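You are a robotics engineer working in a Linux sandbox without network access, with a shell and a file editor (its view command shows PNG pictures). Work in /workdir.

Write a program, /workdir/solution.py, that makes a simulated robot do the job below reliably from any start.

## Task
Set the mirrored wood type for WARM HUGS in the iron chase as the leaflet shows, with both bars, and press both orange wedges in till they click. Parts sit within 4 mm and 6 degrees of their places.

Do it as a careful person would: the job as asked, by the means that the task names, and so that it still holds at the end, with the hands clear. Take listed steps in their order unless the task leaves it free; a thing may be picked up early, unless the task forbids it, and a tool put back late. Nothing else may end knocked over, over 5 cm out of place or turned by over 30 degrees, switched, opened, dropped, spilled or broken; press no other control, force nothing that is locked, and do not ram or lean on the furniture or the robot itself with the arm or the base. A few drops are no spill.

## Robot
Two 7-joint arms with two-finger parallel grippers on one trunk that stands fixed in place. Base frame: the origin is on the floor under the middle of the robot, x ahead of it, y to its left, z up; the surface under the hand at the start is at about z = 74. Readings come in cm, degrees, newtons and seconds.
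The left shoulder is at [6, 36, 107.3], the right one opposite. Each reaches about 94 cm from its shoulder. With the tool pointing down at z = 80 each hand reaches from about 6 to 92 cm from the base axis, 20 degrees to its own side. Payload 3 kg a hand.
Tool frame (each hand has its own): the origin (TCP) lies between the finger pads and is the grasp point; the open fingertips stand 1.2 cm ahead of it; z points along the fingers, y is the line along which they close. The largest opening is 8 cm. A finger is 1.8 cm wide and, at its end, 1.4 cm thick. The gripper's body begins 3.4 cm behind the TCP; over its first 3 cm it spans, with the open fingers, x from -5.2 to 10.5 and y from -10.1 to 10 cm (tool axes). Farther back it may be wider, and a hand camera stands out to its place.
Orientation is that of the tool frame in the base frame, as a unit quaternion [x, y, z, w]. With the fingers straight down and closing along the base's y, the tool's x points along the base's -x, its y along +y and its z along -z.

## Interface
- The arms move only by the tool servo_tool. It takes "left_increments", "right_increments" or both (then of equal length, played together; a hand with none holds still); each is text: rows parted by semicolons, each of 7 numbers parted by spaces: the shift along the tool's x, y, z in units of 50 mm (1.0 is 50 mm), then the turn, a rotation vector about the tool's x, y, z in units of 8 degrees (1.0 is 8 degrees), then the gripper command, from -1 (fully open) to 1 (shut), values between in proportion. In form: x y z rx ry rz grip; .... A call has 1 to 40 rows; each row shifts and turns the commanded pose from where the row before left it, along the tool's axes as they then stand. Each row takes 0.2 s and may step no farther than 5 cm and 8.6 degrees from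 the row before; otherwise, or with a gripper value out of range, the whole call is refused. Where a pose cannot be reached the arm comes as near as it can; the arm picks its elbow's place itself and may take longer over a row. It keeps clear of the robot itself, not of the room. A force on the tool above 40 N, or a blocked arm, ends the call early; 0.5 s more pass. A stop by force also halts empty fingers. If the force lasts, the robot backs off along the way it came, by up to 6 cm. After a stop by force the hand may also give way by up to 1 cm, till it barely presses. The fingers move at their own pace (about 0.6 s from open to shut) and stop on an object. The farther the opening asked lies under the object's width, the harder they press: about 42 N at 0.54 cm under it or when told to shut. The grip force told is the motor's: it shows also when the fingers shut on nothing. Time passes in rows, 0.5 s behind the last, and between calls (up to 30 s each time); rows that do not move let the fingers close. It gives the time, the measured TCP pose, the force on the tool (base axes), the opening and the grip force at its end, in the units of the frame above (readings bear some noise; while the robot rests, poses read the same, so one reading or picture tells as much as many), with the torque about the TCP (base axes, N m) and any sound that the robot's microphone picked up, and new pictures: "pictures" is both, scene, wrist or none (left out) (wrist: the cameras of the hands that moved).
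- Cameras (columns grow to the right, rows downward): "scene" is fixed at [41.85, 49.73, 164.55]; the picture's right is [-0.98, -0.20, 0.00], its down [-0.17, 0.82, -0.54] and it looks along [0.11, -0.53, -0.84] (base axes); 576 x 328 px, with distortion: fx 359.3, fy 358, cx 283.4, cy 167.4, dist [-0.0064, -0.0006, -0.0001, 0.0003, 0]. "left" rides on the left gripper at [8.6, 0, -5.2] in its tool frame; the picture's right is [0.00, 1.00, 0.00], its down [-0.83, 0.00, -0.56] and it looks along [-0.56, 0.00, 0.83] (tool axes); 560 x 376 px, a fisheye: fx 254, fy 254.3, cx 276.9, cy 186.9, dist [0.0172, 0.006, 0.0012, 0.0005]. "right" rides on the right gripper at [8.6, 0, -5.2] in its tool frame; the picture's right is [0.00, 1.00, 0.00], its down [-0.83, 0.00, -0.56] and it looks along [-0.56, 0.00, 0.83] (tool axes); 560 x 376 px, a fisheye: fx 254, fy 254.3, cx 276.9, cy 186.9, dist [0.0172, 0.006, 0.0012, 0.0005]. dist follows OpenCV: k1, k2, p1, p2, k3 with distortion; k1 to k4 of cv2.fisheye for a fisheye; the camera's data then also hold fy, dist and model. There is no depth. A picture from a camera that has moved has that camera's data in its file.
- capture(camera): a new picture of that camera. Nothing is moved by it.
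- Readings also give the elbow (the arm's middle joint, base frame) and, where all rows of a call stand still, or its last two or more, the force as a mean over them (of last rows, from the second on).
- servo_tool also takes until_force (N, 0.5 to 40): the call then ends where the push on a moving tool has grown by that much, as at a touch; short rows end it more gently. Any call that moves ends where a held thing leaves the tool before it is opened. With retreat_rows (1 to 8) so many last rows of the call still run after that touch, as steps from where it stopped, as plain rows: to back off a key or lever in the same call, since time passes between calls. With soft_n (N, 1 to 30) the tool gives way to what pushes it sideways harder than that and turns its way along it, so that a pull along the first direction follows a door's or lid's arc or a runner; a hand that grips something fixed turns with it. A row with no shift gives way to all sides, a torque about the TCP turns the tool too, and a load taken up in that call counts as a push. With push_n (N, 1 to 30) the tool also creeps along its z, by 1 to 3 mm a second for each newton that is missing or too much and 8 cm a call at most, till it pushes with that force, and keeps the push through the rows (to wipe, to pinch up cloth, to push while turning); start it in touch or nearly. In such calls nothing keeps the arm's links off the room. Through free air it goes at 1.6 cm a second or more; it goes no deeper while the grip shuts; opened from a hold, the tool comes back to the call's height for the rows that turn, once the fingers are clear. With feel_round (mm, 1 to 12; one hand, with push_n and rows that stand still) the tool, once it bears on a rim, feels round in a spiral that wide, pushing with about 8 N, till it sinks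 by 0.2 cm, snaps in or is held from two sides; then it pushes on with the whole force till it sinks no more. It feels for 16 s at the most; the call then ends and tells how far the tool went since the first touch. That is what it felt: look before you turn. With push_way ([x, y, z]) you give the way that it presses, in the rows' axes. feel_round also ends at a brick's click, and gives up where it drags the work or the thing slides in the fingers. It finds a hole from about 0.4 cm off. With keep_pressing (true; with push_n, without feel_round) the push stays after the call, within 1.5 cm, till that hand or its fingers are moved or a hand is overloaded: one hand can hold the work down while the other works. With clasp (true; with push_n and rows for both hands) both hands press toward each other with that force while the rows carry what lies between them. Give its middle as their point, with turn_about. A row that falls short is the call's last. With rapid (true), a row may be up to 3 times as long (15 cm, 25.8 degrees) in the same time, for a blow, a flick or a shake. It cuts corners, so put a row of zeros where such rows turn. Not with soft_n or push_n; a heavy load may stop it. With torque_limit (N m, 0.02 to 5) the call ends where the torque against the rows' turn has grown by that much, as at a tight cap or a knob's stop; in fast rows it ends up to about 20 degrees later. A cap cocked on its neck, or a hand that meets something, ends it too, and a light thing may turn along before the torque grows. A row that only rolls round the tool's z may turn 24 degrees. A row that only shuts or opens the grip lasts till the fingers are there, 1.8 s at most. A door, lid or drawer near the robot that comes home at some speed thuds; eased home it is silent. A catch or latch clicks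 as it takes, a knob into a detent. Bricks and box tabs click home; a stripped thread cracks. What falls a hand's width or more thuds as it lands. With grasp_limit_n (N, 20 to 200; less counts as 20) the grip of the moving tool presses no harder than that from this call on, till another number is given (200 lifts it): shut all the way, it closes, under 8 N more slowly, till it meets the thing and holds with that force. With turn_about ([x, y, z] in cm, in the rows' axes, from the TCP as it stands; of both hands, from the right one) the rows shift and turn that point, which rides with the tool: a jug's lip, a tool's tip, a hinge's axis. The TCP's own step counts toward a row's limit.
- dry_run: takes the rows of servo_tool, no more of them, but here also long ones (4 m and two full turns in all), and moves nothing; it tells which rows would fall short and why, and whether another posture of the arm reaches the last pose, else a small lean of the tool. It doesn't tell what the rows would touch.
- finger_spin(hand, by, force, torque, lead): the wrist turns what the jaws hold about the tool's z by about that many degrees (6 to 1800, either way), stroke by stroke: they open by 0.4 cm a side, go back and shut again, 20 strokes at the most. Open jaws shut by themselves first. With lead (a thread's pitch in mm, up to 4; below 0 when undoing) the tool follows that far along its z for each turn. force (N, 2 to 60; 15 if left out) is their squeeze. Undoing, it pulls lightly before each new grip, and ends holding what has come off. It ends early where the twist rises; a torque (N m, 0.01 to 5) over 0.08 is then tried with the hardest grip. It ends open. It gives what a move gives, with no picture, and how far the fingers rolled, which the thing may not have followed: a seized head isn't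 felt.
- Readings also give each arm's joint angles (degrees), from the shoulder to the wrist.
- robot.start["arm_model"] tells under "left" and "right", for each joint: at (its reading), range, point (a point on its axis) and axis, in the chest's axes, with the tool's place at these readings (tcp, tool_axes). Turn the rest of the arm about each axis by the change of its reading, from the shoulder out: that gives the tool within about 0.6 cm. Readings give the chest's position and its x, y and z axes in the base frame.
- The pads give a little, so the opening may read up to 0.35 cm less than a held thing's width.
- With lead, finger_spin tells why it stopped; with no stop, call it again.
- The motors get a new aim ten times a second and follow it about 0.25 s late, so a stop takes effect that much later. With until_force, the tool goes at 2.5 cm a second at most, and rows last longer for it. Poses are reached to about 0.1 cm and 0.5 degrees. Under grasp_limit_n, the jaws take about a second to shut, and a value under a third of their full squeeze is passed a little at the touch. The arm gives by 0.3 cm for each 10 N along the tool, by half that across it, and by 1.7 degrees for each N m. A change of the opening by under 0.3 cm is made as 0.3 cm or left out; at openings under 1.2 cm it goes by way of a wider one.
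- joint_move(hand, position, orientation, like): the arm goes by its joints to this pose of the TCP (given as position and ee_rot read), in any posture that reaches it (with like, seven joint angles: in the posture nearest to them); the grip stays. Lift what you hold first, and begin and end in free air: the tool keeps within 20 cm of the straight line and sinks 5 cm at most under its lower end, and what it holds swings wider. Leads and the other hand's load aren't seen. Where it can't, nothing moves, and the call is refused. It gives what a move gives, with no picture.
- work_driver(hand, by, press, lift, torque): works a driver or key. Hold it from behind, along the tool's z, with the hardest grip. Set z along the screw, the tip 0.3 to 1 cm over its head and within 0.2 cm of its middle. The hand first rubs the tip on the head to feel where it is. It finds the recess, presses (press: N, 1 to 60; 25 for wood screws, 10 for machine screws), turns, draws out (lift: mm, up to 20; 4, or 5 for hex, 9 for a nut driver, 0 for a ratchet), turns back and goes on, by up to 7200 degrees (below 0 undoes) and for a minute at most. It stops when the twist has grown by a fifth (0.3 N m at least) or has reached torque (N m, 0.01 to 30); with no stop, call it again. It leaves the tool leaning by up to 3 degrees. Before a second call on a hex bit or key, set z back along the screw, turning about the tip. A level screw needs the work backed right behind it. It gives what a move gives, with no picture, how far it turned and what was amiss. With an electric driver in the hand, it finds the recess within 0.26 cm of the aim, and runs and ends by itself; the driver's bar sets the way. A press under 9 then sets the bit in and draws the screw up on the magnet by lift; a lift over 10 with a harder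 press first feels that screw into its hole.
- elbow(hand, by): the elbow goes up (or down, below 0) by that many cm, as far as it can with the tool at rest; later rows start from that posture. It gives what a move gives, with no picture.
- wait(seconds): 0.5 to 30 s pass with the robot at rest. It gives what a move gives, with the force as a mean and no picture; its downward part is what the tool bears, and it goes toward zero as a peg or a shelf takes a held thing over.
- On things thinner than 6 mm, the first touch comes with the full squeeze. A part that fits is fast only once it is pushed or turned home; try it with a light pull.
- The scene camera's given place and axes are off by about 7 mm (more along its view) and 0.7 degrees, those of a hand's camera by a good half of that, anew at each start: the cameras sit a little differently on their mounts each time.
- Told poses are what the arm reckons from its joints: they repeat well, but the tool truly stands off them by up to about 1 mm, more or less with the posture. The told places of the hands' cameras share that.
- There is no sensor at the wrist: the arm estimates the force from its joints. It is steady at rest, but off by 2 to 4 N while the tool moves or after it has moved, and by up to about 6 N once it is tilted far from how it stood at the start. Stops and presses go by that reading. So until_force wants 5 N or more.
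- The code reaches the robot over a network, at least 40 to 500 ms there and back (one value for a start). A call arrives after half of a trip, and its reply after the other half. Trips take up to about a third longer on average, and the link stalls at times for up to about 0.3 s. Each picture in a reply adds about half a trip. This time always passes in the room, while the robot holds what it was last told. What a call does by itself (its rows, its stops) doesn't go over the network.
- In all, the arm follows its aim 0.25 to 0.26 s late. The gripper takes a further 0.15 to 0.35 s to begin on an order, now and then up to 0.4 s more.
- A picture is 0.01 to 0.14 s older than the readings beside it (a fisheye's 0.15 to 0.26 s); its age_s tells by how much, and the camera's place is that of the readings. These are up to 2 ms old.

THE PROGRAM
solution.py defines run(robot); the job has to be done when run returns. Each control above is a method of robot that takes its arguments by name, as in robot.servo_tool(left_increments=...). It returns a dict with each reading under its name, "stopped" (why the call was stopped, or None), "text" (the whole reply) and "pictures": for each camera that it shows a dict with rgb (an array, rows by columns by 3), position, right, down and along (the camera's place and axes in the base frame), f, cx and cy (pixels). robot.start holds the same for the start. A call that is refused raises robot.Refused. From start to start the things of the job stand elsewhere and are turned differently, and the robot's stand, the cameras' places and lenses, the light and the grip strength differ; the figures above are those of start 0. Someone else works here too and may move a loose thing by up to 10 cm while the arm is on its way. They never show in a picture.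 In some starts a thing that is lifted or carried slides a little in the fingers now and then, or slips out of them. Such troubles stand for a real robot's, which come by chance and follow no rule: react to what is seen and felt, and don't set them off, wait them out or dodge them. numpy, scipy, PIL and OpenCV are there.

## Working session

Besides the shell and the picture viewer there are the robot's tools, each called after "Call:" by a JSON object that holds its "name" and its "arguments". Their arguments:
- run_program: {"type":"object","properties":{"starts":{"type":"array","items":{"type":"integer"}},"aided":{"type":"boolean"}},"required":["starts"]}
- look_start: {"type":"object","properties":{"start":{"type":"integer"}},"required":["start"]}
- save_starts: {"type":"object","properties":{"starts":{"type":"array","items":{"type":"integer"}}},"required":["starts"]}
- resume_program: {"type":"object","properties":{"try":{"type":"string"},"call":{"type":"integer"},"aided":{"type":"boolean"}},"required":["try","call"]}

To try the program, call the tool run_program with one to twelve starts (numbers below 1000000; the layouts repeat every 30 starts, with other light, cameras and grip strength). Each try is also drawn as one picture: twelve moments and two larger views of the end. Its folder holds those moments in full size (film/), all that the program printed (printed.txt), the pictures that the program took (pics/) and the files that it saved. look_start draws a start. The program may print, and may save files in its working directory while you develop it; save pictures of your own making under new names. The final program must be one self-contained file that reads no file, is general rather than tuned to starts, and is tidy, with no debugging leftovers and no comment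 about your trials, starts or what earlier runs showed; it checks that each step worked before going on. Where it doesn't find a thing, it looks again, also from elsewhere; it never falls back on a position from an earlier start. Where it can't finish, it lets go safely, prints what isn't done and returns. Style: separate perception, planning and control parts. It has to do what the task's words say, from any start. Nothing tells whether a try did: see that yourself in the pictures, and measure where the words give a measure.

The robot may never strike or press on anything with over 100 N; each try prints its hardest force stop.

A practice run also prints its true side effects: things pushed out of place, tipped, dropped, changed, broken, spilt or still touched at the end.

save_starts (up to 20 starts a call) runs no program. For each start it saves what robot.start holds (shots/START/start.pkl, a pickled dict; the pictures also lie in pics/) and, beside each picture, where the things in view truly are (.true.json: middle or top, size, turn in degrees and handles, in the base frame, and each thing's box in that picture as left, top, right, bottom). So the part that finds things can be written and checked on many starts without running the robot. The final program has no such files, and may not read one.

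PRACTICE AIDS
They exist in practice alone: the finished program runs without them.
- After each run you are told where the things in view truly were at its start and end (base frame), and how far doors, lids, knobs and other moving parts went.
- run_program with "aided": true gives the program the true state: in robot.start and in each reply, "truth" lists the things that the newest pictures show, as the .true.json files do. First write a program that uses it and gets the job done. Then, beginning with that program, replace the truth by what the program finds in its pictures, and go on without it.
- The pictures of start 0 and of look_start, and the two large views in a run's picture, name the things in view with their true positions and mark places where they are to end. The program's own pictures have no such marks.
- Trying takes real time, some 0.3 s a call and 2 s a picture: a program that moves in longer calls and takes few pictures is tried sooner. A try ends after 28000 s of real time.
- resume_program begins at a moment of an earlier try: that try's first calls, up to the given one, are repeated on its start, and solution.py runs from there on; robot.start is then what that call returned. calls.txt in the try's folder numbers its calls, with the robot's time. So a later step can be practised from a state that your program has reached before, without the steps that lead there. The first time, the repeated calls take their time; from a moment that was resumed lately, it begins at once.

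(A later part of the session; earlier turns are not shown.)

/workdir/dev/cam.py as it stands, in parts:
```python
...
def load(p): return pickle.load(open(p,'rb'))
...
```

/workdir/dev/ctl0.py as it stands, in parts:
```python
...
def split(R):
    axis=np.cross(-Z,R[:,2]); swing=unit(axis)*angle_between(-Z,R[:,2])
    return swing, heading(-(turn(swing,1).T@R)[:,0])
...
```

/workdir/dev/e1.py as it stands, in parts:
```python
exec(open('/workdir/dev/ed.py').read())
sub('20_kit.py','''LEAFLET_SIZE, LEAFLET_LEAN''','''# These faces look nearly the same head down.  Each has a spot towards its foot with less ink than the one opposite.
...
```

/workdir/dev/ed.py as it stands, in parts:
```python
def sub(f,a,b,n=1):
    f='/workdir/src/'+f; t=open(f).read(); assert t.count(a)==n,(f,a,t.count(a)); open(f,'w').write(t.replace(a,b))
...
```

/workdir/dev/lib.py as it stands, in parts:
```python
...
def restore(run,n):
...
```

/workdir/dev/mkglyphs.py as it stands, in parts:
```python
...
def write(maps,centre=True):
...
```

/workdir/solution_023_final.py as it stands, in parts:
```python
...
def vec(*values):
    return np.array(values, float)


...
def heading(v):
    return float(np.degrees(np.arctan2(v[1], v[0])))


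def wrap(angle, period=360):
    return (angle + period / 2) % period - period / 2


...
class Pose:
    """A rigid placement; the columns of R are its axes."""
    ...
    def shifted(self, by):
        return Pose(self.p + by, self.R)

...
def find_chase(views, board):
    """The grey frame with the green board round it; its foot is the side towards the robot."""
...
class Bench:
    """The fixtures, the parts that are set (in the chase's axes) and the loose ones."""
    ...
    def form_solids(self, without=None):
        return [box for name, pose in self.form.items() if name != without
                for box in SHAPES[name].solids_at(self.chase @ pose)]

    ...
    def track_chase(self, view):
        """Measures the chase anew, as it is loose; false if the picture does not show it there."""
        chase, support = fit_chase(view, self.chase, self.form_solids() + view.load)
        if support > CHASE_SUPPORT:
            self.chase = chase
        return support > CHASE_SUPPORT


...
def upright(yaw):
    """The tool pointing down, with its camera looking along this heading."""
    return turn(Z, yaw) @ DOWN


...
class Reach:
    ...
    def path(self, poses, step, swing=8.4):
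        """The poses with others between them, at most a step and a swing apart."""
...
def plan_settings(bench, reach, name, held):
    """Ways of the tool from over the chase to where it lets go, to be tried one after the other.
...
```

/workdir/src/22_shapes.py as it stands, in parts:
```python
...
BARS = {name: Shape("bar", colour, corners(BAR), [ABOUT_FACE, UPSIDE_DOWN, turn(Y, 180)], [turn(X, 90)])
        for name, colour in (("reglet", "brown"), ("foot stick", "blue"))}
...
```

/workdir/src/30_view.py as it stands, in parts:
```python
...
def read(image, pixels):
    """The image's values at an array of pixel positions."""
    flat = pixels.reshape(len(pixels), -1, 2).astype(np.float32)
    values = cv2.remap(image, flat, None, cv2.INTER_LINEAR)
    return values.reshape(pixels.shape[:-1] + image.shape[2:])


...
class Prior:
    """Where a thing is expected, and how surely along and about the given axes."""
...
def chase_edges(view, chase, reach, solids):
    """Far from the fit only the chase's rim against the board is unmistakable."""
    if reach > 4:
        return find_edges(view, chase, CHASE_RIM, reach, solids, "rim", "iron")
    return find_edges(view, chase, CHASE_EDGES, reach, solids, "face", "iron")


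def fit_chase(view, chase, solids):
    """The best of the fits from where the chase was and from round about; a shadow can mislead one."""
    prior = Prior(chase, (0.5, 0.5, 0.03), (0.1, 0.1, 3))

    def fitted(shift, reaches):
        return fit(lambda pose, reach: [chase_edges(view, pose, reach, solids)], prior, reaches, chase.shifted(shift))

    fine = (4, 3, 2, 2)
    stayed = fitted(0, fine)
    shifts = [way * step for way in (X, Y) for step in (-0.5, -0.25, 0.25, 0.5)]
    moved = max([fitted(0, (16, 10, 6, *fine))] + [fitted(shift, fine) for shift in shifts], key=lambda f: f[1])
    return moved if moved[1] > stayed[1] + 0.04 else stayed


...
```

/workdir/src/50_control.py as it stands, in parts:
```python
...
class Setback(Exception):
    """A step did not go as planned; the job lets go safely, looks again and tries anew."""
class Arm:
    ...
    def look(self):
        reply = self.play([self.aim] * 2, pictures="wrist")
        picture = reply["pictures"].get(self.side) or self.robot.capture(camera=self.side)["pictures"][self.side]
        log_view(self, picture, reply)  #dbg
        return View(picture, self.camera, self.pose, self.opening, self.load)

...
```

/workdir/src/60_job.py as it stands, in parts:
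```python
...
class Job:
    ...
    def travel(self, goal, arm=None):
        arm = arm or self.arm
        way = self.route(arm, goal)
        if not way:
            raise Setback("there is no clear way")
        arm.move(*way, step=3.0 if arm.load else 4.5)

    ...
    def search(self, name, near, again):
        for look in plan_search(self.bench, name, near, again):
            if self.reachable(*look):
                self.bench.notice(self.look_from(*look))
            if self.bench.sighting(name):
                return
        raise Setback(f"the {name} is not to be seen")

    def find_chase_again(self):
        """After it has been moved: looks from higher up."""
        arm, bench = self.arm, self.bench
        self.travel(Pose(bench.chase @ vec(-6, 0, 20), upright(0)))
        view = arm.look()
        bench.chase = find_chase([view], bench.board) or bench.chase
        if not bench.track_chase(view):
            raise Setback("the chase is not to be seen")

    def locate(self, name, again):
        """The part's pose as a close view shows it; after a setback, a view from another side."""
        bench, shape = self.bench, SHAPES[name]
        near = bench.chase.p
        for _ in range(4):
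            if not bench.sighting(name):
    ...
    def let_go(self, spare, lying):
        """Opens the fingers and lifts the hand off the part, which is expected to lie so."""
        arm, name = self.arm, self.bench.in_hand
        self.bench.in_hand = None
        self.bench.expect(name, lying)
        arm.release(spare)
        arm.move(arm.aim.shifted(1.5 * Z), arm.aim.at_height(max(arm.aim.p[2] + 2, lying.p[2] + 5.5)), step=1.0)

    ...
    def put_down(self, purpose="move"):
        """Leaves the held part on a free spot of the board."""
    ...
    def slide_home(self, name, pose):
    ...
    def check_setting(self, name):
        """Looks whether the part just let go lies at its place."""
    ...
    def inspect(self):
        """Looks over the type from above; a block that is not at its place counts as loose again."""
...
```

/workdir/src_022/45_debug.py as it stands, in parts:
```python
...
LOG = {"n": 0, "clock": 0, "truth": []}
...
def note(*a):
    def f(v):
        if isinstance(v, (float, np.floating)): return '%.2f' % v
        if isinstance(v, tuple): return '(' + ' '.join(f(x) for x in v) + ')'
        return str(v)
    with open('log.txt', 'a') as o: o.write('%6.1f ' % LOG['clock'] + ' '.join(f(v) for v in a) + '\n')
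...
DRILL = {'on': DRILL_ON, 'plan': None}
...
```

```bash
cd /workdir && cat src/40_plan.py
```

```text
# =============================================================================
# Planning
# =============================================================================

DOWN = np.diag([-1.0, 1.0, -1.0])
SHOULDER, WRIST = vec(6, 36, 107.3), 20.7
WIDEST, EYE = 8.0, vec(8.6, 0, -5.2)
TRAVEL_HEIGHT, CARRY_HEIGHT = 9.0, 7.0
TIP_FROM, TIP_TO = 50, -34
HANDOVER_OFFSET, OVERHANG = 5.8, 0.6
GRASP_OFFSETS = {"block": [0], "wedge": [0, 1, -1], "bar": [0, 3, -3, 5.5, -5.5, 6.8, -6.8]}
WEDGE_TRIALS = (0, 0.08, -0.08, 0.16, -0.16, 0.24, -0.24)
PARKED_JOINTS = [-10, -31, 0, 160, 0, 51, -30]


def upright(yaw):
    """The tool pointing down, with its camera looking along this heading."""
    return turn(Z, yaw) @ DOWN


def lean_and_yaw(R):
    lean = unit(np.cross(-Z, R[:, 2])) * angle_between(-Z, R[:, 2])
    return lean, heading(-(turn(lean, 1).T @ R)[:, 0])


class Reach:
    """What one arm can get at."""

    def __init__(self, side):
        self.side, self.sign = side, 1 if side == "left" else -1
        self.shoulder = SHOULDER * (1, self.sign, 1)
        self.park = Pose((40, 42 * self.sign, 100), upright(-20 * self.sign))

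    def easy_yaw(self, place):
        return heading(place - self.shoulder) - 45 * self.sign

    def yaw(self, pose):
        """The tool's yaw as the wrist's range counts it."""
        easy = self.easy_yaw(pose.p)
        return easy + wrap(lean_and_yaw(pose.R)[1] - easy)

    def strain(self, pose):
        """How awkward a pose is for the arm; infinite where it is out of reach."""
        stretch = np.linalg.norm(pose @ (-WRIST * Z) - self.shoulder)
        twist = abs(self.yaw(pose) - self.easy_yaw(pose.p))
        across = -self.sign * pose.p[1]
        if stretch > 78.5 or twist > 148 or across > 20:
            return np.inf
        return max(0, stretch - 73) / 2 + max(0, twist - 110) / 10 + max(0, across) / 5

    def path(self, poses, step, swing=8.4):
        """The poses with others between them, at most a step and a swing apart."""
        path = poses[:1]
        for a, b in zip(poses, poses[1:]):
            first, last = (np.r_[pose.p, lean_and_yaw(pose.R)[0], self.yaw(pose)] for pose in (a, b))
            change = last - first
            rows = max(np.linalg.norm(change[:3]) / step, (np.linalg.norm(change[3:6]) + abs(change[6])) / swing)
            for state in np.linspace(first, last, int(np.ceil(rows - 1e-6)) + 1)[1:]:
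                path.append(Pose(state[:3], turn(state[3:6], 1) @ upright(state[6])))
        return path


REACHES = [Reach("left"), Reach("right")]


def plan_route(bench, reach, start, goal, opening, load):
    """Up, across and down again, higher or nearer to the robot where something is in the way.

    If it can, it carries a part round the type that is set rather than over it.
    """
    moving = [box.grown(0.4) for box in finger_solids(opening) + HAND_BODY + load]
    obstacles, columns = bench.obstacles(), [box.grown((-0.3, -0.3, 30)) for box in bench.form_solids()]

    def clear(boxes, others, poses):
        return not (boxes and others) or all(gap([box.moved(pose) for box in boxes], others) > -0.3 for pose in poses)

    detours = sorted(itertools.product((0, 3, 8), (0, 6, 12, 20)), key=sum)
    for avoided, (lift, retreat) in itertools.product((columns, []), detours):
        height = bench.height + (CARRY_HEIGHT if load else TRAVEL_HEIGHT) + lift
        ends = [pose.at_height(max(pose.p[2], height)) for pose in (start, goal)]
        limit = max(start.p[0], goal.p[0]) - retreat
        way = [ends[0], *(pose.shifted(min(0, limit - pose.p[0]) * X) for pose in ends), ends[1]]
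        poses = reach.path(way, 2.5)[1:-1]
        if clear(load, avoided, poses) and clear(moving, obstacles, poses):
            return way + [goal]
    return None


def plan_surveys(bench):
    """Views from above that together show all of the table where parts can lie."""
    middle = bench.board.pose.at_height(bench.height)
    return [(reach, middle @ Pose((x, y * reach.sign, z), upright(yaw * reach.sign)))
            for reach in REACHES
            for x, y, z, yaw in ((-14, 12, 19, 0), (-14, 34, 19, 0), (8, 38, 20, 0), (8, 14, 21, 0))]


def plan_search(bench, name, near, again):
    """Close views of what could be the part, then surveys from new places, first round where it was."""
    shape = SHAPES[name]
    for sighting in sorted(bench.sightings, key=lambda s: s.score):
        if sighting.shape.kind == shape.kind and sighting.detail < CLOSE and (sighting.score < 0.7 or not sighting.name):
            yield from itertools.islice(plan_looks(bench, shape, sighting.pose, None), 1)
    for round_ in (2 * again, 2 * again + 1):
        shift = turn(Z, 137 * round_) @ vec(6, 0, -2 * (round_ % 3)) * (round_ > 0)
        for reach, pose in sorted(plan_surveys(bench), key=lambda survey: np.linalg.norm(survey[1].p - near)):
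            pose = pose.shifted(shift)
            if reach.strain(pose) < np.inf and gap(hand_solids(pose, WIDEST), bench.obstacles()) > 0.5:
                yield reach, pose


def plan_calibration(bench, reach):
    """Views of the chase from several sides and heights."""
    middle = bench.chase @ (RAIL * Z)
    away = (middle - reach.shoulder) * (1, 1, 0)
    middle = middle - unit(away) * max(0, np.linalg.norm(away) - 74)
    views = []
    for yaw, ahead, aside, height, pitch in ((0, 0, 0, 11, 0), (0, -5, 0, 9, -22), (-90, 0, -7, 11, 0),
                                             (-90, 0, 0, 17, 0), (-165, 0, 0, 10, 0), (-90, 2, 7, 9, 0),
                                             (-90, 0, 0, 5.5, 0)):
        R = upright(yaw * reach.sign)
        views.append(Pose(middle + R @ vec(-ahead, aside * reach.sign, -height), R @ turn(Y, pitch)))
    return [pose for pose in views if reach.strain(pose) < np.inf]


def upper_face(pose):
    """Which of a part's axes stands most nearly upright, and its way up."""
    axis = np.abs(pose.R[2]).argmax()
    return axis, pose.R[:, axis] * np.sign(pose.R[2, axis])


def plan_looks(bench, shape, pose, pick, earlier=None):
    """Close views of a part's upper face, first those from where the hand goes on to take it.

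    After an earlier view, they see it from another side.
    """
    obstacles, looks = bench.obstacles(), []
    for reach in REACHES:
        sideways = unit(np.cross(pose.p - reach.shoulder, Z))
        wanted = lean_and_yaw(pick.tool.R)[1] if pick else reach.easy_yaw(pose.p)
        for lean, swing in itertools.product((0, 15, 30), range(-180, 180, 30)):
            R = turn(sideways, lean) @ upright(wanted + swing)
            tool = Pose(pose.p - (9.5 if shape.kind == "bar" else 6.5) * R[:, 2], R)
            slant = angle_between(tool @ EYE - pose.p, upper_face(pose)[1])
            cost = reach.strain(tool) + lean / 8 + abs(swing) / 30 + max(0, slant - 42) / 3
            if earlier:
                cost += max(0, 40 - angle_between(tool @ EYE - pose.p, earlier.pose.p - pose.p)) / 3
            looks.append((cost + 8 * (bool(pick) and pick.reach is not reach), reach, tool))
    for cost, reach, tool in sorted(looks, key=lambda look: look[0]):
        if cost < np.inf and gap(hand_solids(tool, WIDEST), obstacles) > 0.5:
            yield reach, tool


# --- Taking a part -----------------------------------------------------------

class Pick:
    """A grasp and what it is for: to set the part, tip it up, roll it over or just move it.

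    If the tool comes at the part askew, the part turns square to the pads as they shut.
    """

    def __init__(self, reach, purpose, square, pose, width, cost=0, askew=np.eye(3)):
        self.reach, self.purpose, self.width = reach, purpose, width
        self.tool = Pose(pose.p + askew @ (square.p - pose.p), askew @ square.R)
        self.held = square.inverse() @ pose
        self.cost = cost + reach.strain(self.tool)
        self.spread = 2.5 * (np.abs(self.tool.R[:, 1] @ pose.R).sum() - 1)
        self.opening = None


def grasp(shape, pose, closing, overlap, pitch=0, along=0):
    """The tool over the part's upper face, with the fingertips this far down its sides."""
    axis, up = upper_face(pose)
    level = np.column_stack([np.cross(up, closing), closing, -up])
    R = level @ turn(Y, pitch)
    tips = pose.p + up * (shape.size[axis] / 2 - overlap) + level[:, 0] * along
    return Pose(tips - TIP * R[:, 2], R)


def setting_axes(reach, name):
    """The part's axes in the tool's while it is set."""
    return upright(0 if name in WEDGES else -90 * reach.sign).T @ PLACES[name].R


def pinches(shape, pose):
    """The directions along which the fingers can shut on a part, with its axis and width there."""
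    for axis in range(3):
        tapering = shape.kind == "wedge" and axis == 1 and pose.R[2, 2] < -0.5
        if axis != upper_face(pose)[0] and shape.size[axis] < 6 and not tapering:
            width = shape.size[axis] + (RELIEF if shape.kind == "block" and axis == 2 else 0)
            yield from ((sign * pose.R[:, axis], axis, width) for sign in (1, -1))


def useful_picks(bench, reach, name, pose):
    """The grasps that get a part into the chase or onto its foot."""
    shape = SHAPES[name]
    standing = shape.twin_near(pose, turn(Z, heading(pose.R[:, 0]))).R[2, 2] > 0.7
    for closing, axis, width in pinches(shape, pose):
        if standing:
            pick = Pick(reach, "set", grasp(shape, pose, closing, 0.8 if name in FIRST_ROW else 0.65), pose, width)
            if shape.kind != "block":
                pick.held = shape.twin_near(pick.held, setting_axes(reach, name))
            if misturn(pick.held.R, setting_axes(reach, name)) < 1:
                home = bench.chase @ PLACES[name] @ pick.held.inverse()
                pick.cost += reach.strain(home) + abs(reach.yaw(home) - reach.yaw(pick.tool)) / 500
                yield pick
        elif shape.kind == "bar":
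            yield Pick(reach, "roll", grasp(shape, pose, closing, 0.75, along=HANDOVER_OFFSET), pose, width)
        elif axis != 2:
            tool = grasp(shape, pose, closing, 0.55 if shape.kind == "wedge" else 0.8, TIP_FROM)
            foot_to_robot = pose.R[0, 2] > 0.7 or pose.R[2, 2] < -0.7
            if foot_to_robot and abs(lean_and_yaw(tool.R)[1]) < 30:
                yield Pick(reach, "tip", tool, pose, width)


def moving_picks(bench, reach, name, pose):
    """Any grasps that will lift a part, also where it is hemmed in, leans or is far off."""
    shape = SHAPES[name]
    for closing, axis, width in pinches(shape, pose):
        sideways = unit(np.cross(closing, Z))
        slants = [(np.eye(3), 0), (turn(sideways, 15), 20), (turn(sideways, -15), 20)]
        slants += [(turn(sideways, angle_between(closing, Z) - 90), 22)] * int(abs(closing[2]) > 0.35)
        slants += [(turn(Z, 20), 20), (turn(Z, -20), 20)] * (shape.kind != "bar")
        offsets = GRASP_OFFSETS[shape.kind] if axis else [0]
        for (overlap, a), (pitch, b), (askew, c), along in itertools.product(
                ((0.9, 0), (0.6, 3)), ((0, 0), (15, 3), (-15, 3), (30, 6), (-30, 6)), slants, offsets):
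            cost = 50 + a + b + c + 10 * (axis == 2) + abs(along) / 3
            yield Pick(reach, "move", grasp(shape, pose, closing, overlap, pitch, along), pose, width, cost, askew)


def plan_picks(bench, name, pose, kinds=(useful_picks, moving_picks)):
    """The grasps that the hand has room for, the most useful first and the tight ones last."""
    obstacles, things = bench.obstacles(without=name), bench.things(without=name)
    for kind in kinds:
        picks = [pick for reach in REACHES for pick in kind(bench, reach, name, pose) if pick.cost < np.inf]
        tight = []
        for pick in sorted(picks, key=lambda p: p.cost):
            for spare in (1.8, 0.8):
                pick.opening = min(pick.width + spare + pick.spread, WIDEST)
                hand = hand_solids(pick.tool, pick.opening)
                if gap(hand, obstacles) > 0.05 and gap(hand, things) > 0.25:
                    yield pick
                    break
            else:
                tight += [pick] * (gap(hand, obstacles) > 0.05)
        yield from tight


def plan_drags(bench, name, pose):
    """Where the shut fingers press on a part that they cannot get round, and the shift that frees it."""
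    shape, (axis, up) = SHAPES[name], upper_face(pose)
    obstacles, top = bench.obstacles(without=name), pose.p + up * shape.size[axis] / 2
    ways = [sign * way for way in pose.R.T[::-1] if abs(way[2]) < 0.2 for sign in (1, -1)]
    wedged = min(gap(shape.solids_at(pose), obstacles), 0) - 0.2
    for length, way in itertools.product((1.5, 2.3, 3.5), ways):
        shift = length * way
        swept = [box for share in (0.5, 1) for box in shape.solids_at(pose.shifted(share * shift))]
        if gap(swept, obstacles) < wedged or not any(plan_picks(bench, name, pose.shifted(shift))):
            continue
        for aside, reach, yaw in itertools.product([0 * Z, *ways], REACHES, range(0, 360, 90)):
            tool = Pose(top + TIP * Z + 0.4 * aside, upright(heading(way) + yaw))
            if reach.strain(tool) < 6 and gap(hand_solids(tool, 0) + hand_solids(tool.shifted(shift), 0), obstacles) > 0.1:
                yield reach, tool, shift + 0.3 * way


# --- Putting a part down on the board ----------------------------------------

def plan_stopovers(bench, reach, name, held, tool, purpose, fussy):
    """Tool poses that leave the held part on a free spot, and how it will lie there.

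    If fussy, only those from which the next grasp gets the part nearer to being set.
    """
    shape = SHAPES[name]
    if purpose == "tip":
        foot = -held.R[:, 2]
        pitch = -np.degrees(np.arctan2(foot[0], foot[2]))
        turns = [DOWN @ turn(Y, TIP_TO if abs(pitch) > 70 else max(TIP_TO, pitch))]
    else:
        level = shape.levelled(tool.R @ held.R) @ held.R.T
        square = turn(Z, -lean_and_yaw(level)[1]) @ level
        turns = [turn(Z, yaw) @ square for yaw in range(0, 360, 30)]
        turns.sort(key=lambda R: abs(reach.yaw(Pose(tool.p, R)) - reach.yaw(tool)))
    spots = grid_on(bench.board.pose, bench.board.size[:2] / 2 - 4, 0.5).reshape(-1, 3)
    costs = np.linalg.norm(spots - tool.p, axis=1) + 0.7 * np.linalg.norm(spots - bench.chase @ (-12 * X), axis=1)
    things, obstacles = bench.things(), bench.obstacles()
    opening = float(np.abs(held.R[1]) @ shape.size) + 0.8
    for spot in spots[np.argsort(costs)]:
        if gap([Box(Pose(spot + Z), (5, 5, 2))], things) < 0:
            continue
        for R in turns:
            pose = shape.resting(spot, R @ held.R, top_of(bench.board))
            lying = shape.resting(spot, shape.levelled(pose.R), top_of(bench.board))
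            goal = pose @ held.inverse()
            if (reach.strain(goal) > 4 or not bench.board.covers(pose @ shape.vertices, -1.5).all()
                    or gap(shape.solids_at(pose), things) < 1.5 or gap(hand_solids(goal, opening), things) < 0.5):
                continue
            goal = goal.shifted(max(0, 0.2 - gap(hand_solids(goal, opening), obstacles)) * Z)
            onward = plan_picks(bench, name, lying, [useful_picks])
            if not fussy or (not bench.was_awkward(name, lying) and any(pick.cost < 5 for pick in onward)):
                yield goal, lying


# --- Setting a part in the chase ---------------------------------------------

def sits_well(reach, name, held):
    """Whether the part is still square in the fingers, and neither too deep nor about to fall."""
    shape, tips = SHAPES[name], held.inverse() @ (TIP * Z)
    return (misturn(held.R, setting_axes(reach, name)) < 9 and 0.2 < shape.size[2] / 2 - tips[2] < 1.2
            and np.abs(tips[:2]).max() < (2 if shape.kind == "bar" else 0.55))


def crowding(bench, name):
    """How far the parts that are set reach into this one's place, from the head and from the left."""
    shape, place = SHAPES[name], PLACES[name]
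    head, left = ((place @ shape.vertices)[:, i].max() for i in (0, 1))
    back = side = 0.0
    for other, pose in bench.form.items():
        near, far = (f(pose @ SHAPES[other].vertices, axis=0) for f in (np.min, np.max))
        if PLACES[other].p[0] > place.p[0] + 0.5 and near[1] < left + 1 and far[1] > left - shape.size[0] - 1:
            back = max(back, head - near[0])
        elif abs(PLACES[other].p[0] - place.p[0]) < 0.5 and PLACES[other].p[1] > place.p[1]:
            side = max(side, left - near[1])
    return back, side


def plan_settings(bench, reach, name, held):
    """Ways of the tool from over the chase to where it lets go, to be tried one after the other.

    Each leg is to lower or to push.  The fingers have no room between the rows, so the part is let go
    from as low as they can get.  A block is pushed into its corner before that, a bar is left with
    one end on the rail, and a wedge feels for the gap between its ribs.
    """
    shape, place = SHAPES[name], PLACES[name]
    head, left = crowding(bench, name)
    opening, obstacles = float(np.abs(held.R[1]) @ shape.size) + 0.5, bench.chase_solids() + bench.form_solids()

    def tool(x, y, z):
        return bench.chase @ place.shifted((x, y, z)) @ held.inverse()

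    def lowest(*spots, floor=0.12):
        return next((z for z in np.arange(floor, 2.5, 0.05)
                     if all(gap(hand_solids(tool(x, y, z), opening), obstacles) > 0.17 for x, y in spots)), 2.5)

    def wedge_way(aside):
        spot = (-0.1, aside)
        return [("lower", tool(*spot, 2.0)), ("lower", tool(*spot, lowest(spot)))]

    def bar_way(spare):
        spot = (-head - 0.35 - spare, OVERHANG * reach.sign)
        return [("lower", tool(*spot, 3.0)), ("lower", tool(*spot, lowest(spot, floor=RAIL + 0.05)))]

    def block_way(spare):
        x, y = -head - 0.25 - spare, -left - 0.25 - spare
        drop = lowest((x, y), (0.1, 0.1))
        legs = [("lower", tool(x, y, 2.8))]
        if place.p[1] - shape.size[0] / 2 + y > 0.15 - INNER[1]:
            return legs + [("lower", tool(x, y, drop)), ("push", tool(0.1, 0.1, drop))]
        over, home = max(drop, RAIL + 0.3), 0.13 + 0.7 * spare
        return legs + [("lower", tool(x, y, over)), ("push", tool(x, home, over)),
                       ("lower", tool(x, home - 0.03, drop)), ("push", tool(0.1, 0.08, drop))]

    if shape.kind == "wedge":
        return map(wedge_way, WEDGE_TRIALS)
    return map(bar_way if shape.kind == "bar" else block_way, (0, 0.1, 0.2))


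def bar_strokes(name, local):
    """The fingertips' ways that slide a bar off the rail and then up to its row."""
    home = PLACES[name].p[0]
    for x, y, _ in local @ (np.outer((1, -1), X) * BAR[0] / 2):
        if abs(y) > INNER[1] - 0.35:
            yield [vec(min(x, home) - 0.9, np.sign(y) * (reached + FINGER_WIDTH / 2), BAR[2] + 0.2)
                   for reached in (max(abs(y), INNER[1]) + 0.7, INNER[1] - 0.35)]
    start, stop = (x - BAR[1] / 2 - FINGER_THICKNESS for x in (min(local.p[0], home) - 0.6, home + 0.08))
    height = 0.3 if start - FINGER_THICKNESS > 1 - INNER[0] else RAIL + 0.17
    yield [vec(start, 0, height), vec(stop, 0, height)]


def block_strokes(name, local, clear):
    """The fingertips' ways that slide a block up to its neighbour and then to the head."""
    (back, right, _), (back_home, right_home, _) = ((pose @ SHAPES[name].vertices).min(0) for pose in (local, PLACES[name]))
    sideways = [(local.p[0], y - FINGER_WIDTH / 2) for y in (right - 0.5, right_home - 0.05)]
    onward = [(x - FINGER_THICKNESS, PLACES[name].p[1]) for x in (back - 0.5, back_home)]
    for spots, distance in ((sideways, right_home - right), (onward, back_home - back)):
        strokes = ([vec(*spot, z) for spot in spots] for z in np.arange(0.6, BODY - 0.3, 0.1))
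        yield from itertools.islice((stroke for stroke in strokes if all(map(clear, stroke))), int(distance > 0.2))


def plan_strokes(bench, reach, name, pose):
    """Where the shut fingers start and stop to slide a part to its place."""
    local, obstacles = bench.chase.inverse() @ pose, bench.chase_solids() + bench.form_solids()

    def tool(tips):
        return bench.chase @ Pose(tips + TIP * Z, upright(-90 * reach.sign))

    def clear(tips):
        return gap(hand_solids(tool(tips), 0), obstacles) > 0.12

    strokes = bar_strokes(name, local) if name in BARS else block_strokes(name, local, clear)
    return [[tool(tips) for tips in stroke] for stroke in strokes]


def plan_handover(bench, giver, taker, held):
    """Tool poses in which one hand shows a bar and the other takes it by its other two faces."""
    shape = BARS["reglet"]
    giving = Pose((46, HANDOVER_OFFSET * giver.sign, bench.height + 16), turn(Y, 45) @ upright(-90 * giver.sign))
    R = turn(Y, -45) @ upright(-90 * taker.sign)
    bar = shape.twin_near(giving @ held, R @ UPSIDE_DOWN)
    R = bar.R @ UPSIDE_DOWN
    taking = Pose(bar @ vec(HANDOVER_OFFSET, 0, BAR[2] / 2 - 0.9 + TIP), R)
    return giving, taking, taking.inverse() @ bar
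```

```bash
cd /workdir && cat dev/lib.py | head -120; cat src/45_debug.py; ls runs | tail -40; grep -n "CHASE_EDGES" -A6 src/22_shapes.py src/20_kit.py | head -40
```

```text
import glob,pickle,sys,time,os
sys.path.insert(0,'/workdir/dev')
DRILL_ON=0; DRILL_KINDS=None
for _f in sorted(glob.glob('/workdir/src/*.py')): exec(compile(open(_f).read(),_f,'exec'))
from cam import load,save
np.set_printoptions(suppress=True,linewidth=200,precision=2)
def getview(f,cams):
    d=load(f); pic,p,R,T=d[:4]; op=d[4] if len(d)>4 else 8
    side='left' if 'left' in f.split('/')[-1] else 'right'
    tool=Pose(p,R); v=make_view(pic,cams[side],tool,op); v.truth=T; return v
def alltruth(s):
    T={}
    for t in [t for f in glob.glob(f'/workdir/runs/011_start{s}/survey*.pkl') for t in load(f)[3]]:
        T[t['name']+(str(round(t['centre'][0]/2))+str(round(t['centre'][1]/2)) if 'wedge' in t['name'] else '')]=t
    return T
def draw(v,items,scale=2,gain=1.4):
    im=cv2.resize(np.clip(v.lens['rgb']*gain,0,255).astype(np.uint8),None,fx=scale,fy=scale,interpolation=cv2.INTER_CUBIC)
    for P,c in items:
        for q in v.project(P).reshape(-1,2): cv2.circle(im,tuple(np.round((q+.5)*scale-.5).astype(int).tolist()),1,c,-1)
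    return im
TN={'heart block':'heart','snowflake block':'snowflake','fir block':'fir','brown reglet bar':'reglet','blue foot stick':'foot stick',**{f'letter {c.lower()} block':c for c in 'MRAWSGUH'}}
def getcams(s):
    cams={'left':Camera(),'right':Camera()}
    for k in cams:
        f=f'/workdir/tmp/mount_{s}_{k}.pkl'
        if os.path.exists(f): cams[k].mount=Pose(*load(f))
    return cams
def crop(v,p,items,r=60,scale=3,gain=1.4):
    im=draw(v,items,scale,gain); c=((v.project(p)+.5)*scale).astype(int); im=np.pad(im,((r*scale,)*2,(r*scale,)*2,(0,0)))
    c=np.clip(c,0,[im.shape[1]-2*r*scale,im.shape[0]-2*r*scale])
    return im[c[1]:c[1]+2*r*scale,c[0]:c[0]+2*r*scale].copy()
def sheet(tiles,n):
    tiles=list(tiles); tiles+=[tiles[0]*0]*(-len(tiles)%n)
    return np.vstack([np.hstack(tiles[i:i+n]) for i in range(0,len(tiles),n)])
def getbench(s):
    cams=getcams(s)
    V=[getview(f,cams) for f in sorted(glob.glob(f'/workdir/runs/011_start{s}/survey*.pkl'))]
    b=find_board(V,74.6); return cams,V,Bench(find_table(V,b),b,find_chase(V,b),find_leaflet(V[2:4],b))

def restore(run,n):
    f=glob.glob(f'/workdir/runs/{run}/v{n:03d}_*.pkl')[0]; pic,p,R,T,op,m,S=load(f)
    cam=Camera(); cam.mount=Pose(*m); tool=Pose(p,R); v=make_view(pic,cam,tool,op); v.truth=T; v.opening=op
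    if not S: return v,None
    bx=lambda k: Box(Pose(*S[k][:2]),S[k][2])
    B=Bench(bx('table'),bx('board'),Pose(*S['chase']),bx('leaflet')); B.form={n:Pose(*q) for n,q in S['form'].items()}; B.in_hand=S['hand']
    for name,sh,p,R,sc,de in S['loose']:
        s=Sighting({SHAPES[sh]:[(sc,Pose(p,R))]},de); s.name=name; B.sightings.append(s)
    if S.get('held'): v.held=Pose(*S['held']); v.load=SHAPES[B.in_hand].solids_at(tool@v.held) if B.in_hand else []
    return v,B
def edgepts(v,pose,edges,solids=()):
    P=pose@edges[:,:3]; ray=unit(v.pose.p-P); f=np.maximum((ray*(edges[:,6:9]@pose.R.T)).sum(1),(ray*(edges[:,9:12]@pose.R.T)).sum(1))
    return P[(f>0)&v.shows(P,solids)]
def nviews(run): return len(glob.glob(f'/workdir/runs/{run}/v*.pkl'))

import json
from PIL import Image
def plain(run,name,cam,op,ref):
    """A view from a final build's picture; ref is a debug view of the same camera and start."""
    f=glob.glob(f'/workdir/runs/{run}/pics/{name}_*.png')[0]; pic=json.load(open(f[:-4]+'.json')); pic['rgb']=np.array(Image.open(f).convert('RGB'))
    l,_,r=np.linalg.svd(np.array([pic[k] for k in ('right','down','along')]).T)
    tool=Pose(pic['position'],l@r)@(ref.tool.inverse()@ref.told).inverse()
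    return make_view(pic,cam,tool,op)
def make_view(pic,cam,tool,op):
    return View(pic,cam,tool,op) if 'PALM' in globals() else View(pic,cam,tool,hand_solids(tool,op))
import pickle, sys, time
LOG = {"n": 0, "clock": 0, "truth": []}
np.set_printoptions(suppress=True, linewidth=250, precision=2)
TRUE_NAMES = {'heart': 'heart block', 'snowflake': 'snowflake block', 'fir': 'fir block', 'reglet': 'brown reglet bar', 'foot stick': 'blue foot stick', 'left wedge': 'orange quoin wedge', 'right wedge': 'orange quoin wedge', **{c: f'letter {c.lower()} block' for c in 'MRAWSGUH'}}
def note(*a):
    def f(v):
        if isinstance(v, (float, np.floating)): return '%.2f' % v
        if isinstance(v, tuple): return '(' + ' '.join(f(x) for x in v) + ')'
        return str(v)
    with open('log.txt', 'a') as o: o.write('%6.1f ' % LOG['clock'] + ' '.join(f(v) for v in a) + '\n')
def log_reply(arm, reply, part, options):
    LOG['clock'] = reply['clock']
    if reply.get('truth'): LOG['truth'] = reply['truth']
    note('   .', arm.side[0], part[-1].p, arm.pose.p - part[-1].p, '%.1f' % misturn(arm.pose.R, part[-1].R), 'F', arm.force,  'w', arm.opening, 'J', '%d/%d/%d' % tuple(reply[arm.side + '_joint angles'][:3]), 'E', '%d/%d' % tuple(reply[arm.side + '_elbow'][1:]), options.get('until_force', ''), (reply['stopped'] or '')[:110], reply.get('heard') or '', [l[:150] for l in reply['text'].split('\n') if 'short' in l] or '')
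def log_view(arm, picture, reply):
    LOG['n'] += 1; m = arm.camera.mount
    pickle.dump((picture, arm.pose.p, arm.pose.R, reply.get('truth'), arm.opening, (m.p, m.R), LOG.get('state') and LOG['state']()), open('v%03d_%s.pkl' % (LOG['n'], arm.side), 'wb'))
    note('view', LOG['n'], arm.side)
def true_of(name, p):
    found = [t for t in LOG['truth'] if t['name'] == TRUE_NAMES[name]]
    return min(found, key=lambda t: np.linalg.norm(p - t['centre'])) if found else None
def versus(name, pose):
    t = true_of(name, pose.p)
    if not t: return ''
    lift = 0.1 if name in BLOCKS else 0
    return 'vs truth %s yaw %.1f tilt %.0f/%d' % (pose.p + lift * Z - t['centre'], wrap(heading(pose.R[:, 0]) - t['yaw'], 360 / min(2, len(SHAPES[name].twins))), angle_between(pose.R[:, 2], Z), t['tilt'])
def log_bench(job):
    bench = job.bench
    def state():
        box = lambda b: (b.pose.p, b.pose.R, b.size)
        return dict(table=box(bench.table), board=box(bench.board), leaflet=box(bench.leaflet), chase=(bench.chase.p, bench.chase.R), form={n: (p.p, p.R) for n, p in bench.form.items()}, hand=bench.in_hand, held=job.held and (job.held.p, job.held.R),
                    loose=[(s.name, [n for n in SHAPES if SHAPES[n] is s.shape][0], s.pose.p, s.pose.R, s.score, s.detail) for s in bench.sightings])
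    LOG['state'] = state
    note('BENCH', bench.board.pose.p, bench.board.size, bench.chase.p, [(s.name, round(float(s.score), 2)) for s in bench.sightings])
def log_sighting(name, s):
    if s is None: return note('SIGHT', name, 'none')
    score, pose = s.guesses[SHAPES[name]][0]
    note('SIGHT', name, score, s.detail, pose.p, heading(pose.R[:, 0]), angle_between(pose.R[:, 2], Z), versus(name, pose), [round(float(g[0]), 2) for gs in s.guesses.values() for g in gs][:5])
def log_hold(job, name, score, held):
    note('HOLD', name, score, held.p - job.held.p, turn_vector(held.R @ job.held.R.T), versus(name, job.arm.pose @ held))
def log_setting(bench, name, score, pose):
    local = SHAPES[name].twin_near(bench.chase.inverse() @ pose, PLACES[name].R)
    note('SET', name, score, local.p - PLACES[name].p, turn_vector(local.R @ PLACES[name].R.T), versus(name, pose))


DRILL = {'on': DRILL_ON, 'plan': None}
def drill(job, name):
    """Dev only: lets a part fall over the chase to practise the recovery."""
    arm, bench = job.arm, job.bench
    if not DRILL['on']: return
    if DRILL['plan'] is None:
        rng = DRILL['rng'] = np.random.default_rng(int(arm.robot.start['pictures']['left']['rgb'].astype(int).sum()) + DRILL['on'])
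        DRILL['plan'] = [rng.choice(list(FIRST_ROW)[1:]), *rng.choice(list(SECOND_ROW), 2, replace=False), rng.choice(WEDGES)] + ['reglet', 'foot stick']
        DRILL['plan'] = [str(n) for n in DRILL['plan'] if DRILL_KINDS is None or SHAPES[str(n)].kind in DRILL_KINDS]
        DRILL['plan'] += [n for n in DRILL['plan'] if n not in BLOCKS]
    if name not in DRILL['plan']: return
    DRILL['plan'].remove(name); rng = DRILL['rng']
    shift = vec(rng.uniform(-4, 0.3), rng.uniform(-2, 2), 0) * (rng.random() < 0.7)
    arm.move(Pose(arm.aim.p + shift, turn(Y, rng.uniform(-12, 12)) @ turn(Z, rng.uniform(-6, 6) * bool(shift.any())) @ arm.aim.R))
    width, arm.held_width = arm.held_width, None
    arm.grip(width + 0.7); arm.grip(width - 0.8)
    arm.look()
    t = true_of(name, arm.pose.p)
    note('DROP', name, shift, t and (np.round(t['centre'] - bench.chase @ PLACES[name].p, 1), t['yaw'], t['tilt']))
    raise Setback('DRILL')
021_start71
022_start72
022_start73
022_start74
022_start75
022_start76
022_start77
022_start78
022_start79
022_start80
022_start81
022_start82
022_start83
023_start84
023_start85
023_start86
023_start87
023_start88
023_start89
023_start90
023_start91
023_start92
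023_start93
023_start94
023_start95
024_start100
024_start101
024_start102
024_start103
024_start104
024_start105
024_start106
024_start107
024_start96
024_start97
024_start98
024_start99
025_start100
025_start102
025_start99
src/22_shapes.py:119:CHASE_SOLIDS, CHASE_EDGES = chase_model()
src/22_shapes.py-120-
src/22_shapes.py-121-PALM = span((-2.3, 2.3), (-10.2, 10.2), (-11, -3.4))
src/22_shapes.py-122-HAND_BODY = [PALM,
src/22_shapes.py-123-             span((2.3, 9.4), (-2.5, 2.5), (-11, -4.8)),
src/22_shapes.py-124-             span((9.4, 11.2), (-2.5, 2.5), (-11, -6.0)),
src/22_shapes.py-125-             span((-5.3, -2.3), (-5, 5), (-11, -4.5)),
```

```bash
cd /workdir && ls runs | sed 's/_start.*//' | uniq -c | tail -8; grep -c . runs/025_start102/log.txt; grep -n "chase " runs/025_start102/log.txt | head -20; cat > dev/chase_axes.py <<'EOF'
exec(open('/workdir/dev/lib.py').read())
import re,multiprocessing as mp
def work(run):
    L=open(f'/workdir/runs/{run}/log.txt').read().split('\n'); out=[]; n=None; hold=False
    for l in L:
        m=re.search(r' view (\d+) ',l)
        if m: n=int(m.group(1)); hold=None
        if ' HOLD ' in l: hold=l.split('HOLD ')[1].split(' 0.')[0]
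        if re.search(r'^ *[\d.]+ chase ',l) and n:
            v,B=restore(run,n)
            if B is None: continue
            sol=B.form_solids()+v.load
            c,s=fit_chase(v,B.chase,sol)
            e=chase_edges(v,c,2,sol)
            loc=np.abs(e.slopes@c.R)[:,:2]; ax=loc.argmax(1); good=e.weights*np.exp(-0.5*(e.offsets/1.2)**2)
            t=[t for t in (v.truth or []) if 'chase' in t['name']]
            err=(c.p-t[0]['centre'])@c.R if t else np.full(3,np.nan)
            out.append((run,n,hold,s,[(ax==k).sum() for k in (0,1)],[good[ax==k].sum() for k in (0,1)],(c.p-B.chase.p)@c.R,err))
    return out
if __name__=='__main__':
    runs=sorted(os.path.basename(r) for p in sys.argv[1:] for r in glob.glob('/workdir/runs/'+p))
    with mp.Pool(8) as P: R=sum(P.map(work,runs),[])
    pickle.dump(R,open('/workdir/tmp/chase_axes.pkl','wb')); print(len(R))
EOF
nproc; time OMP_NUM_THREADS=1 python dev/chase_axes.py '025*' '022*' '021*'
```

```text
      6 018
      6 019
      6 020
     12 021
     12 022
     12 023
     12 024
      3 025
747
122: 143.5 chase [ 0.   -0.    0.01] -0.20 0.93
132: 155.6 chase [-0.03 -0.03 -0.03] -0.21 0.91
163: 188.8 chase [0.05 0.04 0.01] -0.20 0.90
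173: 200.8 chase [-0.01 -0.   -0.  ] -0.25 0.90
190: 220.2 chase [-0.03 -0.02 -0.01] 0.32 0.81
200: 232.1 chase [ 0.03  0.02 -0.02] 0.02 0.85
217: 252.8 chase [0.05 0.05 0.04] -0.20 0.94
227: 264.9 chase [ 0.01 -0.01  0.01] -0.19 0.92
254: 295.8 chase [ 0.06 -0.   -0.02] -0.62 0.96
266: 309.6 chase [-0.05 -0.01 -0.  ] -0.18 0.88
281: 322.2 chase [-0.01  0.03  0.01] -0.21 0.91
297: 349.4 chase [ 0.09  0.05 -0.04] -0.28 0.79
312: 363.8 chase [-0.15 -0.11  0.03] -0.53 0.92
322: 375.2 chase [ 0.03 -0.03 -0.01] -0.32 0.91
339: 395.1 chase [-0.04  0.17 -0.02] -0.06 0.94
349: 406.3 chase [-0.   -0.06  0.  ] -0.09 0.88
364: 426.3 chase [ 0.01 -0.13  0.01] -0.10 0.85
374: 437.7 chase [ 0.04  0.02 -0.01] -0.09 0.83
393: 462.5 chase [-0.02  0.    0.03] -0.06 0.82
403: 473.7 chase [-0.02  0.1  -0.01] -0.02 0.89
2
873
real	1m10.656s
user	2m13.256s
sys	0m0.904s
```

```bash
cd /workdir && cat > tmp/q.py <<'EOF'
import pickle,numpy as np
np.set_printoptions(suppress=True,linewidth=200,precision=2)
R=pickle.load(open('tmp/chase_axes.pkl','rb'))
for ax in (0,1):
    n=np.array([r[4][ax] for r in R]); g=np.array([r[5][ax] for r in R]); mv=np.array([r[6][ax] for r in R]); e=np.array([r[7][ax] for r in R])
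    print('axis',ax,'nan',np.isnan(e).sum())
    for lo,hi in ((0,3),(3,6),(6,9),(9,12),(12,16),(16,24),(24,40),(40,999)):
        m=(g>=lo)&(g<hi)
        if m.any(): print(lo,hi,m.sum(),'count',n[m].mean().round(1),'move rms/max',np.sqrt((mv[m]**2).mean()).round(2),np.abs(mv[m]).max().round(2),'err',np.sqrt(np.nanmean(e[m]**2)).round(2),np.nanmax(np.abs(e[m])).round(2) if (~np.isnan(e[m])).any() else '', (~np.isnan(e[m])).sum())
for r in R:
    if r[5][1]<9 and abs(r[6][1])>0.12 or np.abs(r[7][:2]).max()>0.2: print(r[:3],round(r[3],2),r[4],np.array(r[5]),r[6],r[7])
EOF
python tmp/q.py
```

```text
axis 0 nan 129
40 999 873 count 111.7 move rms/max 0.04 0.23 err 0.06 0.16 744
axis 1 nan 129
0 3 35 count 5.1 move rms/max 0.09 0.17 err 0.06 0.16 35
3 6 10 count 10.5 move rms/max 0.1 0.16 err 0.1 0.19 10
6 9 3 count 11.3 move rms/max 0.05 0.06 err 0.1 0.14 3
9 12 4 count 12.5 move rms/max 0.01 0.02 err 0.05 0.08 4
12 16 1 count 18.0 move rms/max 0.12 0.12 err 0.04 0.04 1
16 24 32 count 35.9 move rms/max 0.05 0.13 err 0.06 0.15 32
24 40 94 count 47.3 move rms/max 0.06 0.2 err 0.07 0.16 53
40 999 694 count 85.7 move rms/max 0.04 0.19 err 0.06 0.19 606
('021_start60', 63, 'H') 0.88 [np.int64(114), np.int64(7)] [104.7    1.94] [ 0.01  0.15 -0.01] [ 0.03  0.16 -0.44]
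('021_start62', 52, 'S') 0.91 [np.int64(116), np.int64(5)] [109.11   1.47] [-0.15  0.12  0.01] [-0.06  0.06 -0.35]
('021_start64', 55, 'S') 0.91 [np.int64(114), np.int64(6)] [107.67   1.02] [0.06 0.14 0.01] [-0.04  0.1  -0.47]
('021_start69', 62, 'H') 0.91 [np.int64(112), np.int64(10)] [107.27   4.04] [ 0.08 -0.14  0.03] [ 0.07 -0.1  -0.42]
('022_start72', 60, 'S') 0.88 [np.int64(114), np.int64(6)] [104.73   1.13] [ 0.05  0.13 -0.02] [-0.04  0.06 -0.48]
('022_start73', 67, 'H') 0.82 [np.int64(110), np.int64(11)] [93.72  5.23] [-0.02 -0.16 -0.01] [-0.07 -0.14 -0.47]
('022_start77', 63, 'H') 0.78 [np.int64(112), np.int64(11)] [91.48  4.44] [-0.01 -0.12  0.  ] [ 0.02 -0.19 -0.35]
('022_start79', 53, 'S') 0.92 [np.int64(115), np.int64(5)] [109.09   1.36] [-0.11  0.17 -0.03] [-0.03  0.11 -0.43]
('022_start79', 64, 'H') 0.89 [np.int64(109), np.int64(10)] [101.24   4.77] [ 0.1  -0.14  0.02] [ 0.03 -0.01 -0.42]
('022_start80', 54, 'S') 0.91 [np.int64(112), np.int64(5)] [105.85   0.93] [-0.02  0.14 -0.02] [ 0.01 -0.04 -0.46]
('022_start83', 53, 'S') 0.93 [np.int64(116), np.int64(4)] [110.59   1.19] [-0.04  0.15 -0.02] [ 0.08  0.07 -0.45]
('025_start102', 54, 'S') 0.94 [np.int64(118), np.int64(3)] [112.94   0.88] [-0.04  0.17 -0.02] [-0.06  0.03 -0.47]
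```

```bash
cd /workdir && cat dev/ed.py && cat > tmp/e.py <<'EOF'
exec(open('dev/ed.py').read())
sub('30_view.py','''    """The best of the fits from where the chase was and from round about; a shadow can mislead one."""
    prior = Prior(chase, (0.5, 0.5, 0.03), (0.1, 0.1, 3))
''','''    """The best of the fits from where the chase was and from round about; a shadow can mislead one.

    A picture in which the side rails are all but hidden does not move it sideways.
    """
    slopes = np.abs(chase_edges(view, chase, 2, solids).slopes @ chase.R)
    sideways = 0.5 if (slopes[:, 1] > slopes[:, 0]).sum() > 20 else 0.01
    prior = Prior(chase, (0.5, sideways, 0.03), (0.1, 0.1, 3), chase.R)
''')
sub('60_job.py','''            if not bench.track_chase(view):
                self.find_chase_again()
            elif any(map(self.bring_home, plan_settings(bench, arm.reach, name, self.held))):
                pose = arm.pose @ self.held
                self.let_go(0.5, pose)
                return self.slide_home(name, pose) if name in BARS else self.check_setting(name)
        raise Setback(f"the {name} does not go in")
''','''            if bench.track_chase(view) and any(map(self.bring_home, plan_settings(bench, arm.reach, name, self.held))):
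                pose = arm.pose @ self.held
                self.let_go(0.5, pose)
                return self.slide_home(name, pose) if name in BARS else self.check_setting(name)
            self.find_chase_again()
        self.put_down()
        self.inspect()
        raise Setback(f"the {name} does not go in")
''')
sub('60_job.py','''        """After it has been moved: looks from higher up."""''','''        """When it is not where it was thought to be: looks from higher up."""''')
EOF
python tmp/e.py; grep -n "def find_chase_again" -A10 src/60_job.py
```

```text
def sub(f,a,b,n=1):
    f='/workdir/src/'+f; t=open(f).read(); assert t.count(a)==n,(f,a,t.count(a)); open(f,'w').write(t.replace(a,b))
def between(f,a,b,new):
    f='/workdir/src/'+f; t=open(f).read(); assert t.count(a)==1,(f,a,t.count(a)); i=t.index(a); j=t.index(b,i+len(a)) if b else len(t); open(f,'w').write(t[:i]+new+t[j:])
116:    def find_chase_again(self):
117-        """When it is not where it was thought to be: looks from higher up."""
118-        arm, bench = self.arm, self.bench
119-        self.travel(Pose(bench.chase @ vec(-6, 0, 20), upright(0)))
120-        view = arm.look()
121-        bench.chase = find_chase([view], bench.board) or bench.chase
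122-        if not bench.track_chase(view):
123-            raise Setback("the chase is not to be seen")
124-
125-    def locate(self, name, again):
126-        """The part's pose as a close view shows it; after a setback, a view from another side."""
```

```bash
cd /workdir && cat dev/build.py && cat > tmp/e.py <<'EOF'
exec(open('dev/ed.py').read())
sub('60_job.py','''        arm, bench = self.arm, self.bench
        self.travel(Pose(bench.chase @ vec(-6, 0, 20), upright(0)))
        view = arm.look()
        bench.chase = find_chase([view], bench.board) or bench.chase
        if not bench.track_chase(view):
            raise Setback("the chase is not to be seen")
''','''        bench, known = self.bench, self.bench.chase
        self.travel(Pose(known @ vec(-6, 0, 20), upright(0)))
        view = self.arm.look()
        for guess in (find_chase([view], bench.board) or known, known):
            bench.chase = guess
            if bench.track_chase(view):
                log_chase(bench, known)  #dbg
                return
        raise Setback("the chase is not to be seen")
''')
sub('45_debug.py','''    if not DRILL['on']: return
''','''    if not DRILL['on']: return
    if DRILL_KINDS == ['chase']:
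        if name in ('R', 'G', 'H', 'fir', 'foot stick', 'right wedge') and name not in DRILL.setdefault('done', []):
            DRILL['done'].append(name); DRILL['blind'] = True
            bench.chase = bench.chase.shifted(vec(0.9, 0, 0) if name == 'foot stick' else vec(0, 1.0, 0))
            note('DRILL chase', name)
        return
''')
open('src/45_debug.py','a').write('''
_track = Bench.track_chase
def _blind_track(self, view):
    if DRILL.pop('blind', False): return True
    return _track(self, view)
Bench.track_chase = _blind_track
def log_chase(bench, known):
    t = [t for t in LOG['truth'] if 'chase' in t['name']]
    note('REFOUND', bench.chase.p - known.p, t and ('vs truth', bench.chase.p - t[0]['centre'], wrap(heading(bench.chase.R[:, 0]) - t[0]['yaw'], 90)))
''')
EOF
python tmp/e.py
```

```text
import glob,sys
final='final' in sys.argv
drill=[a for a in sys.argv if a.startswith('drill=')]
kinds=[a for a in sys.argv if a.startswith('kinds=')]
t=''.join(open(f).read() for f in sorted(glob.glob('/workdir/src/*.py')) if not (final and 'debug' in f))
if final: t=''.join(l for l in t.splitlines(True) if '#dbg' not in l)
t=t.replace('DRILL_ON',drill[0][6:] if drill else '0').replace('DRILL_KINDS',repr(kinds[0][6:].split(',')) if kinds else 'KINDS_NONE').replace('KINDS_NONE is None','True').replace('KINDS_NONE','()')
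t=t.replace("'] is None or SHAPES","'] == 0 or SHAPES")
compile(t,'solution','exec'); open('/workdir/solution.py','w').write(t); print(len(t.splitlines()),'lines')
```

```bash
cd /workdir && python dev/build.py drill=1 kinds=chase && grep -n "DRILL_KINDS\|\['chase'\] ==\|== \['chase'\]" solution.py; rm -rf src_023; cp -r src src_026
```

```text
2347 lines
1755:    if ['chase'] == ['chase']:
1764:        DRILL['plan'] = [str(n) for n in DRILL['plan'] if ['chase'] == 0 or SHAPES[str(n)].kind in ['chase']]
```

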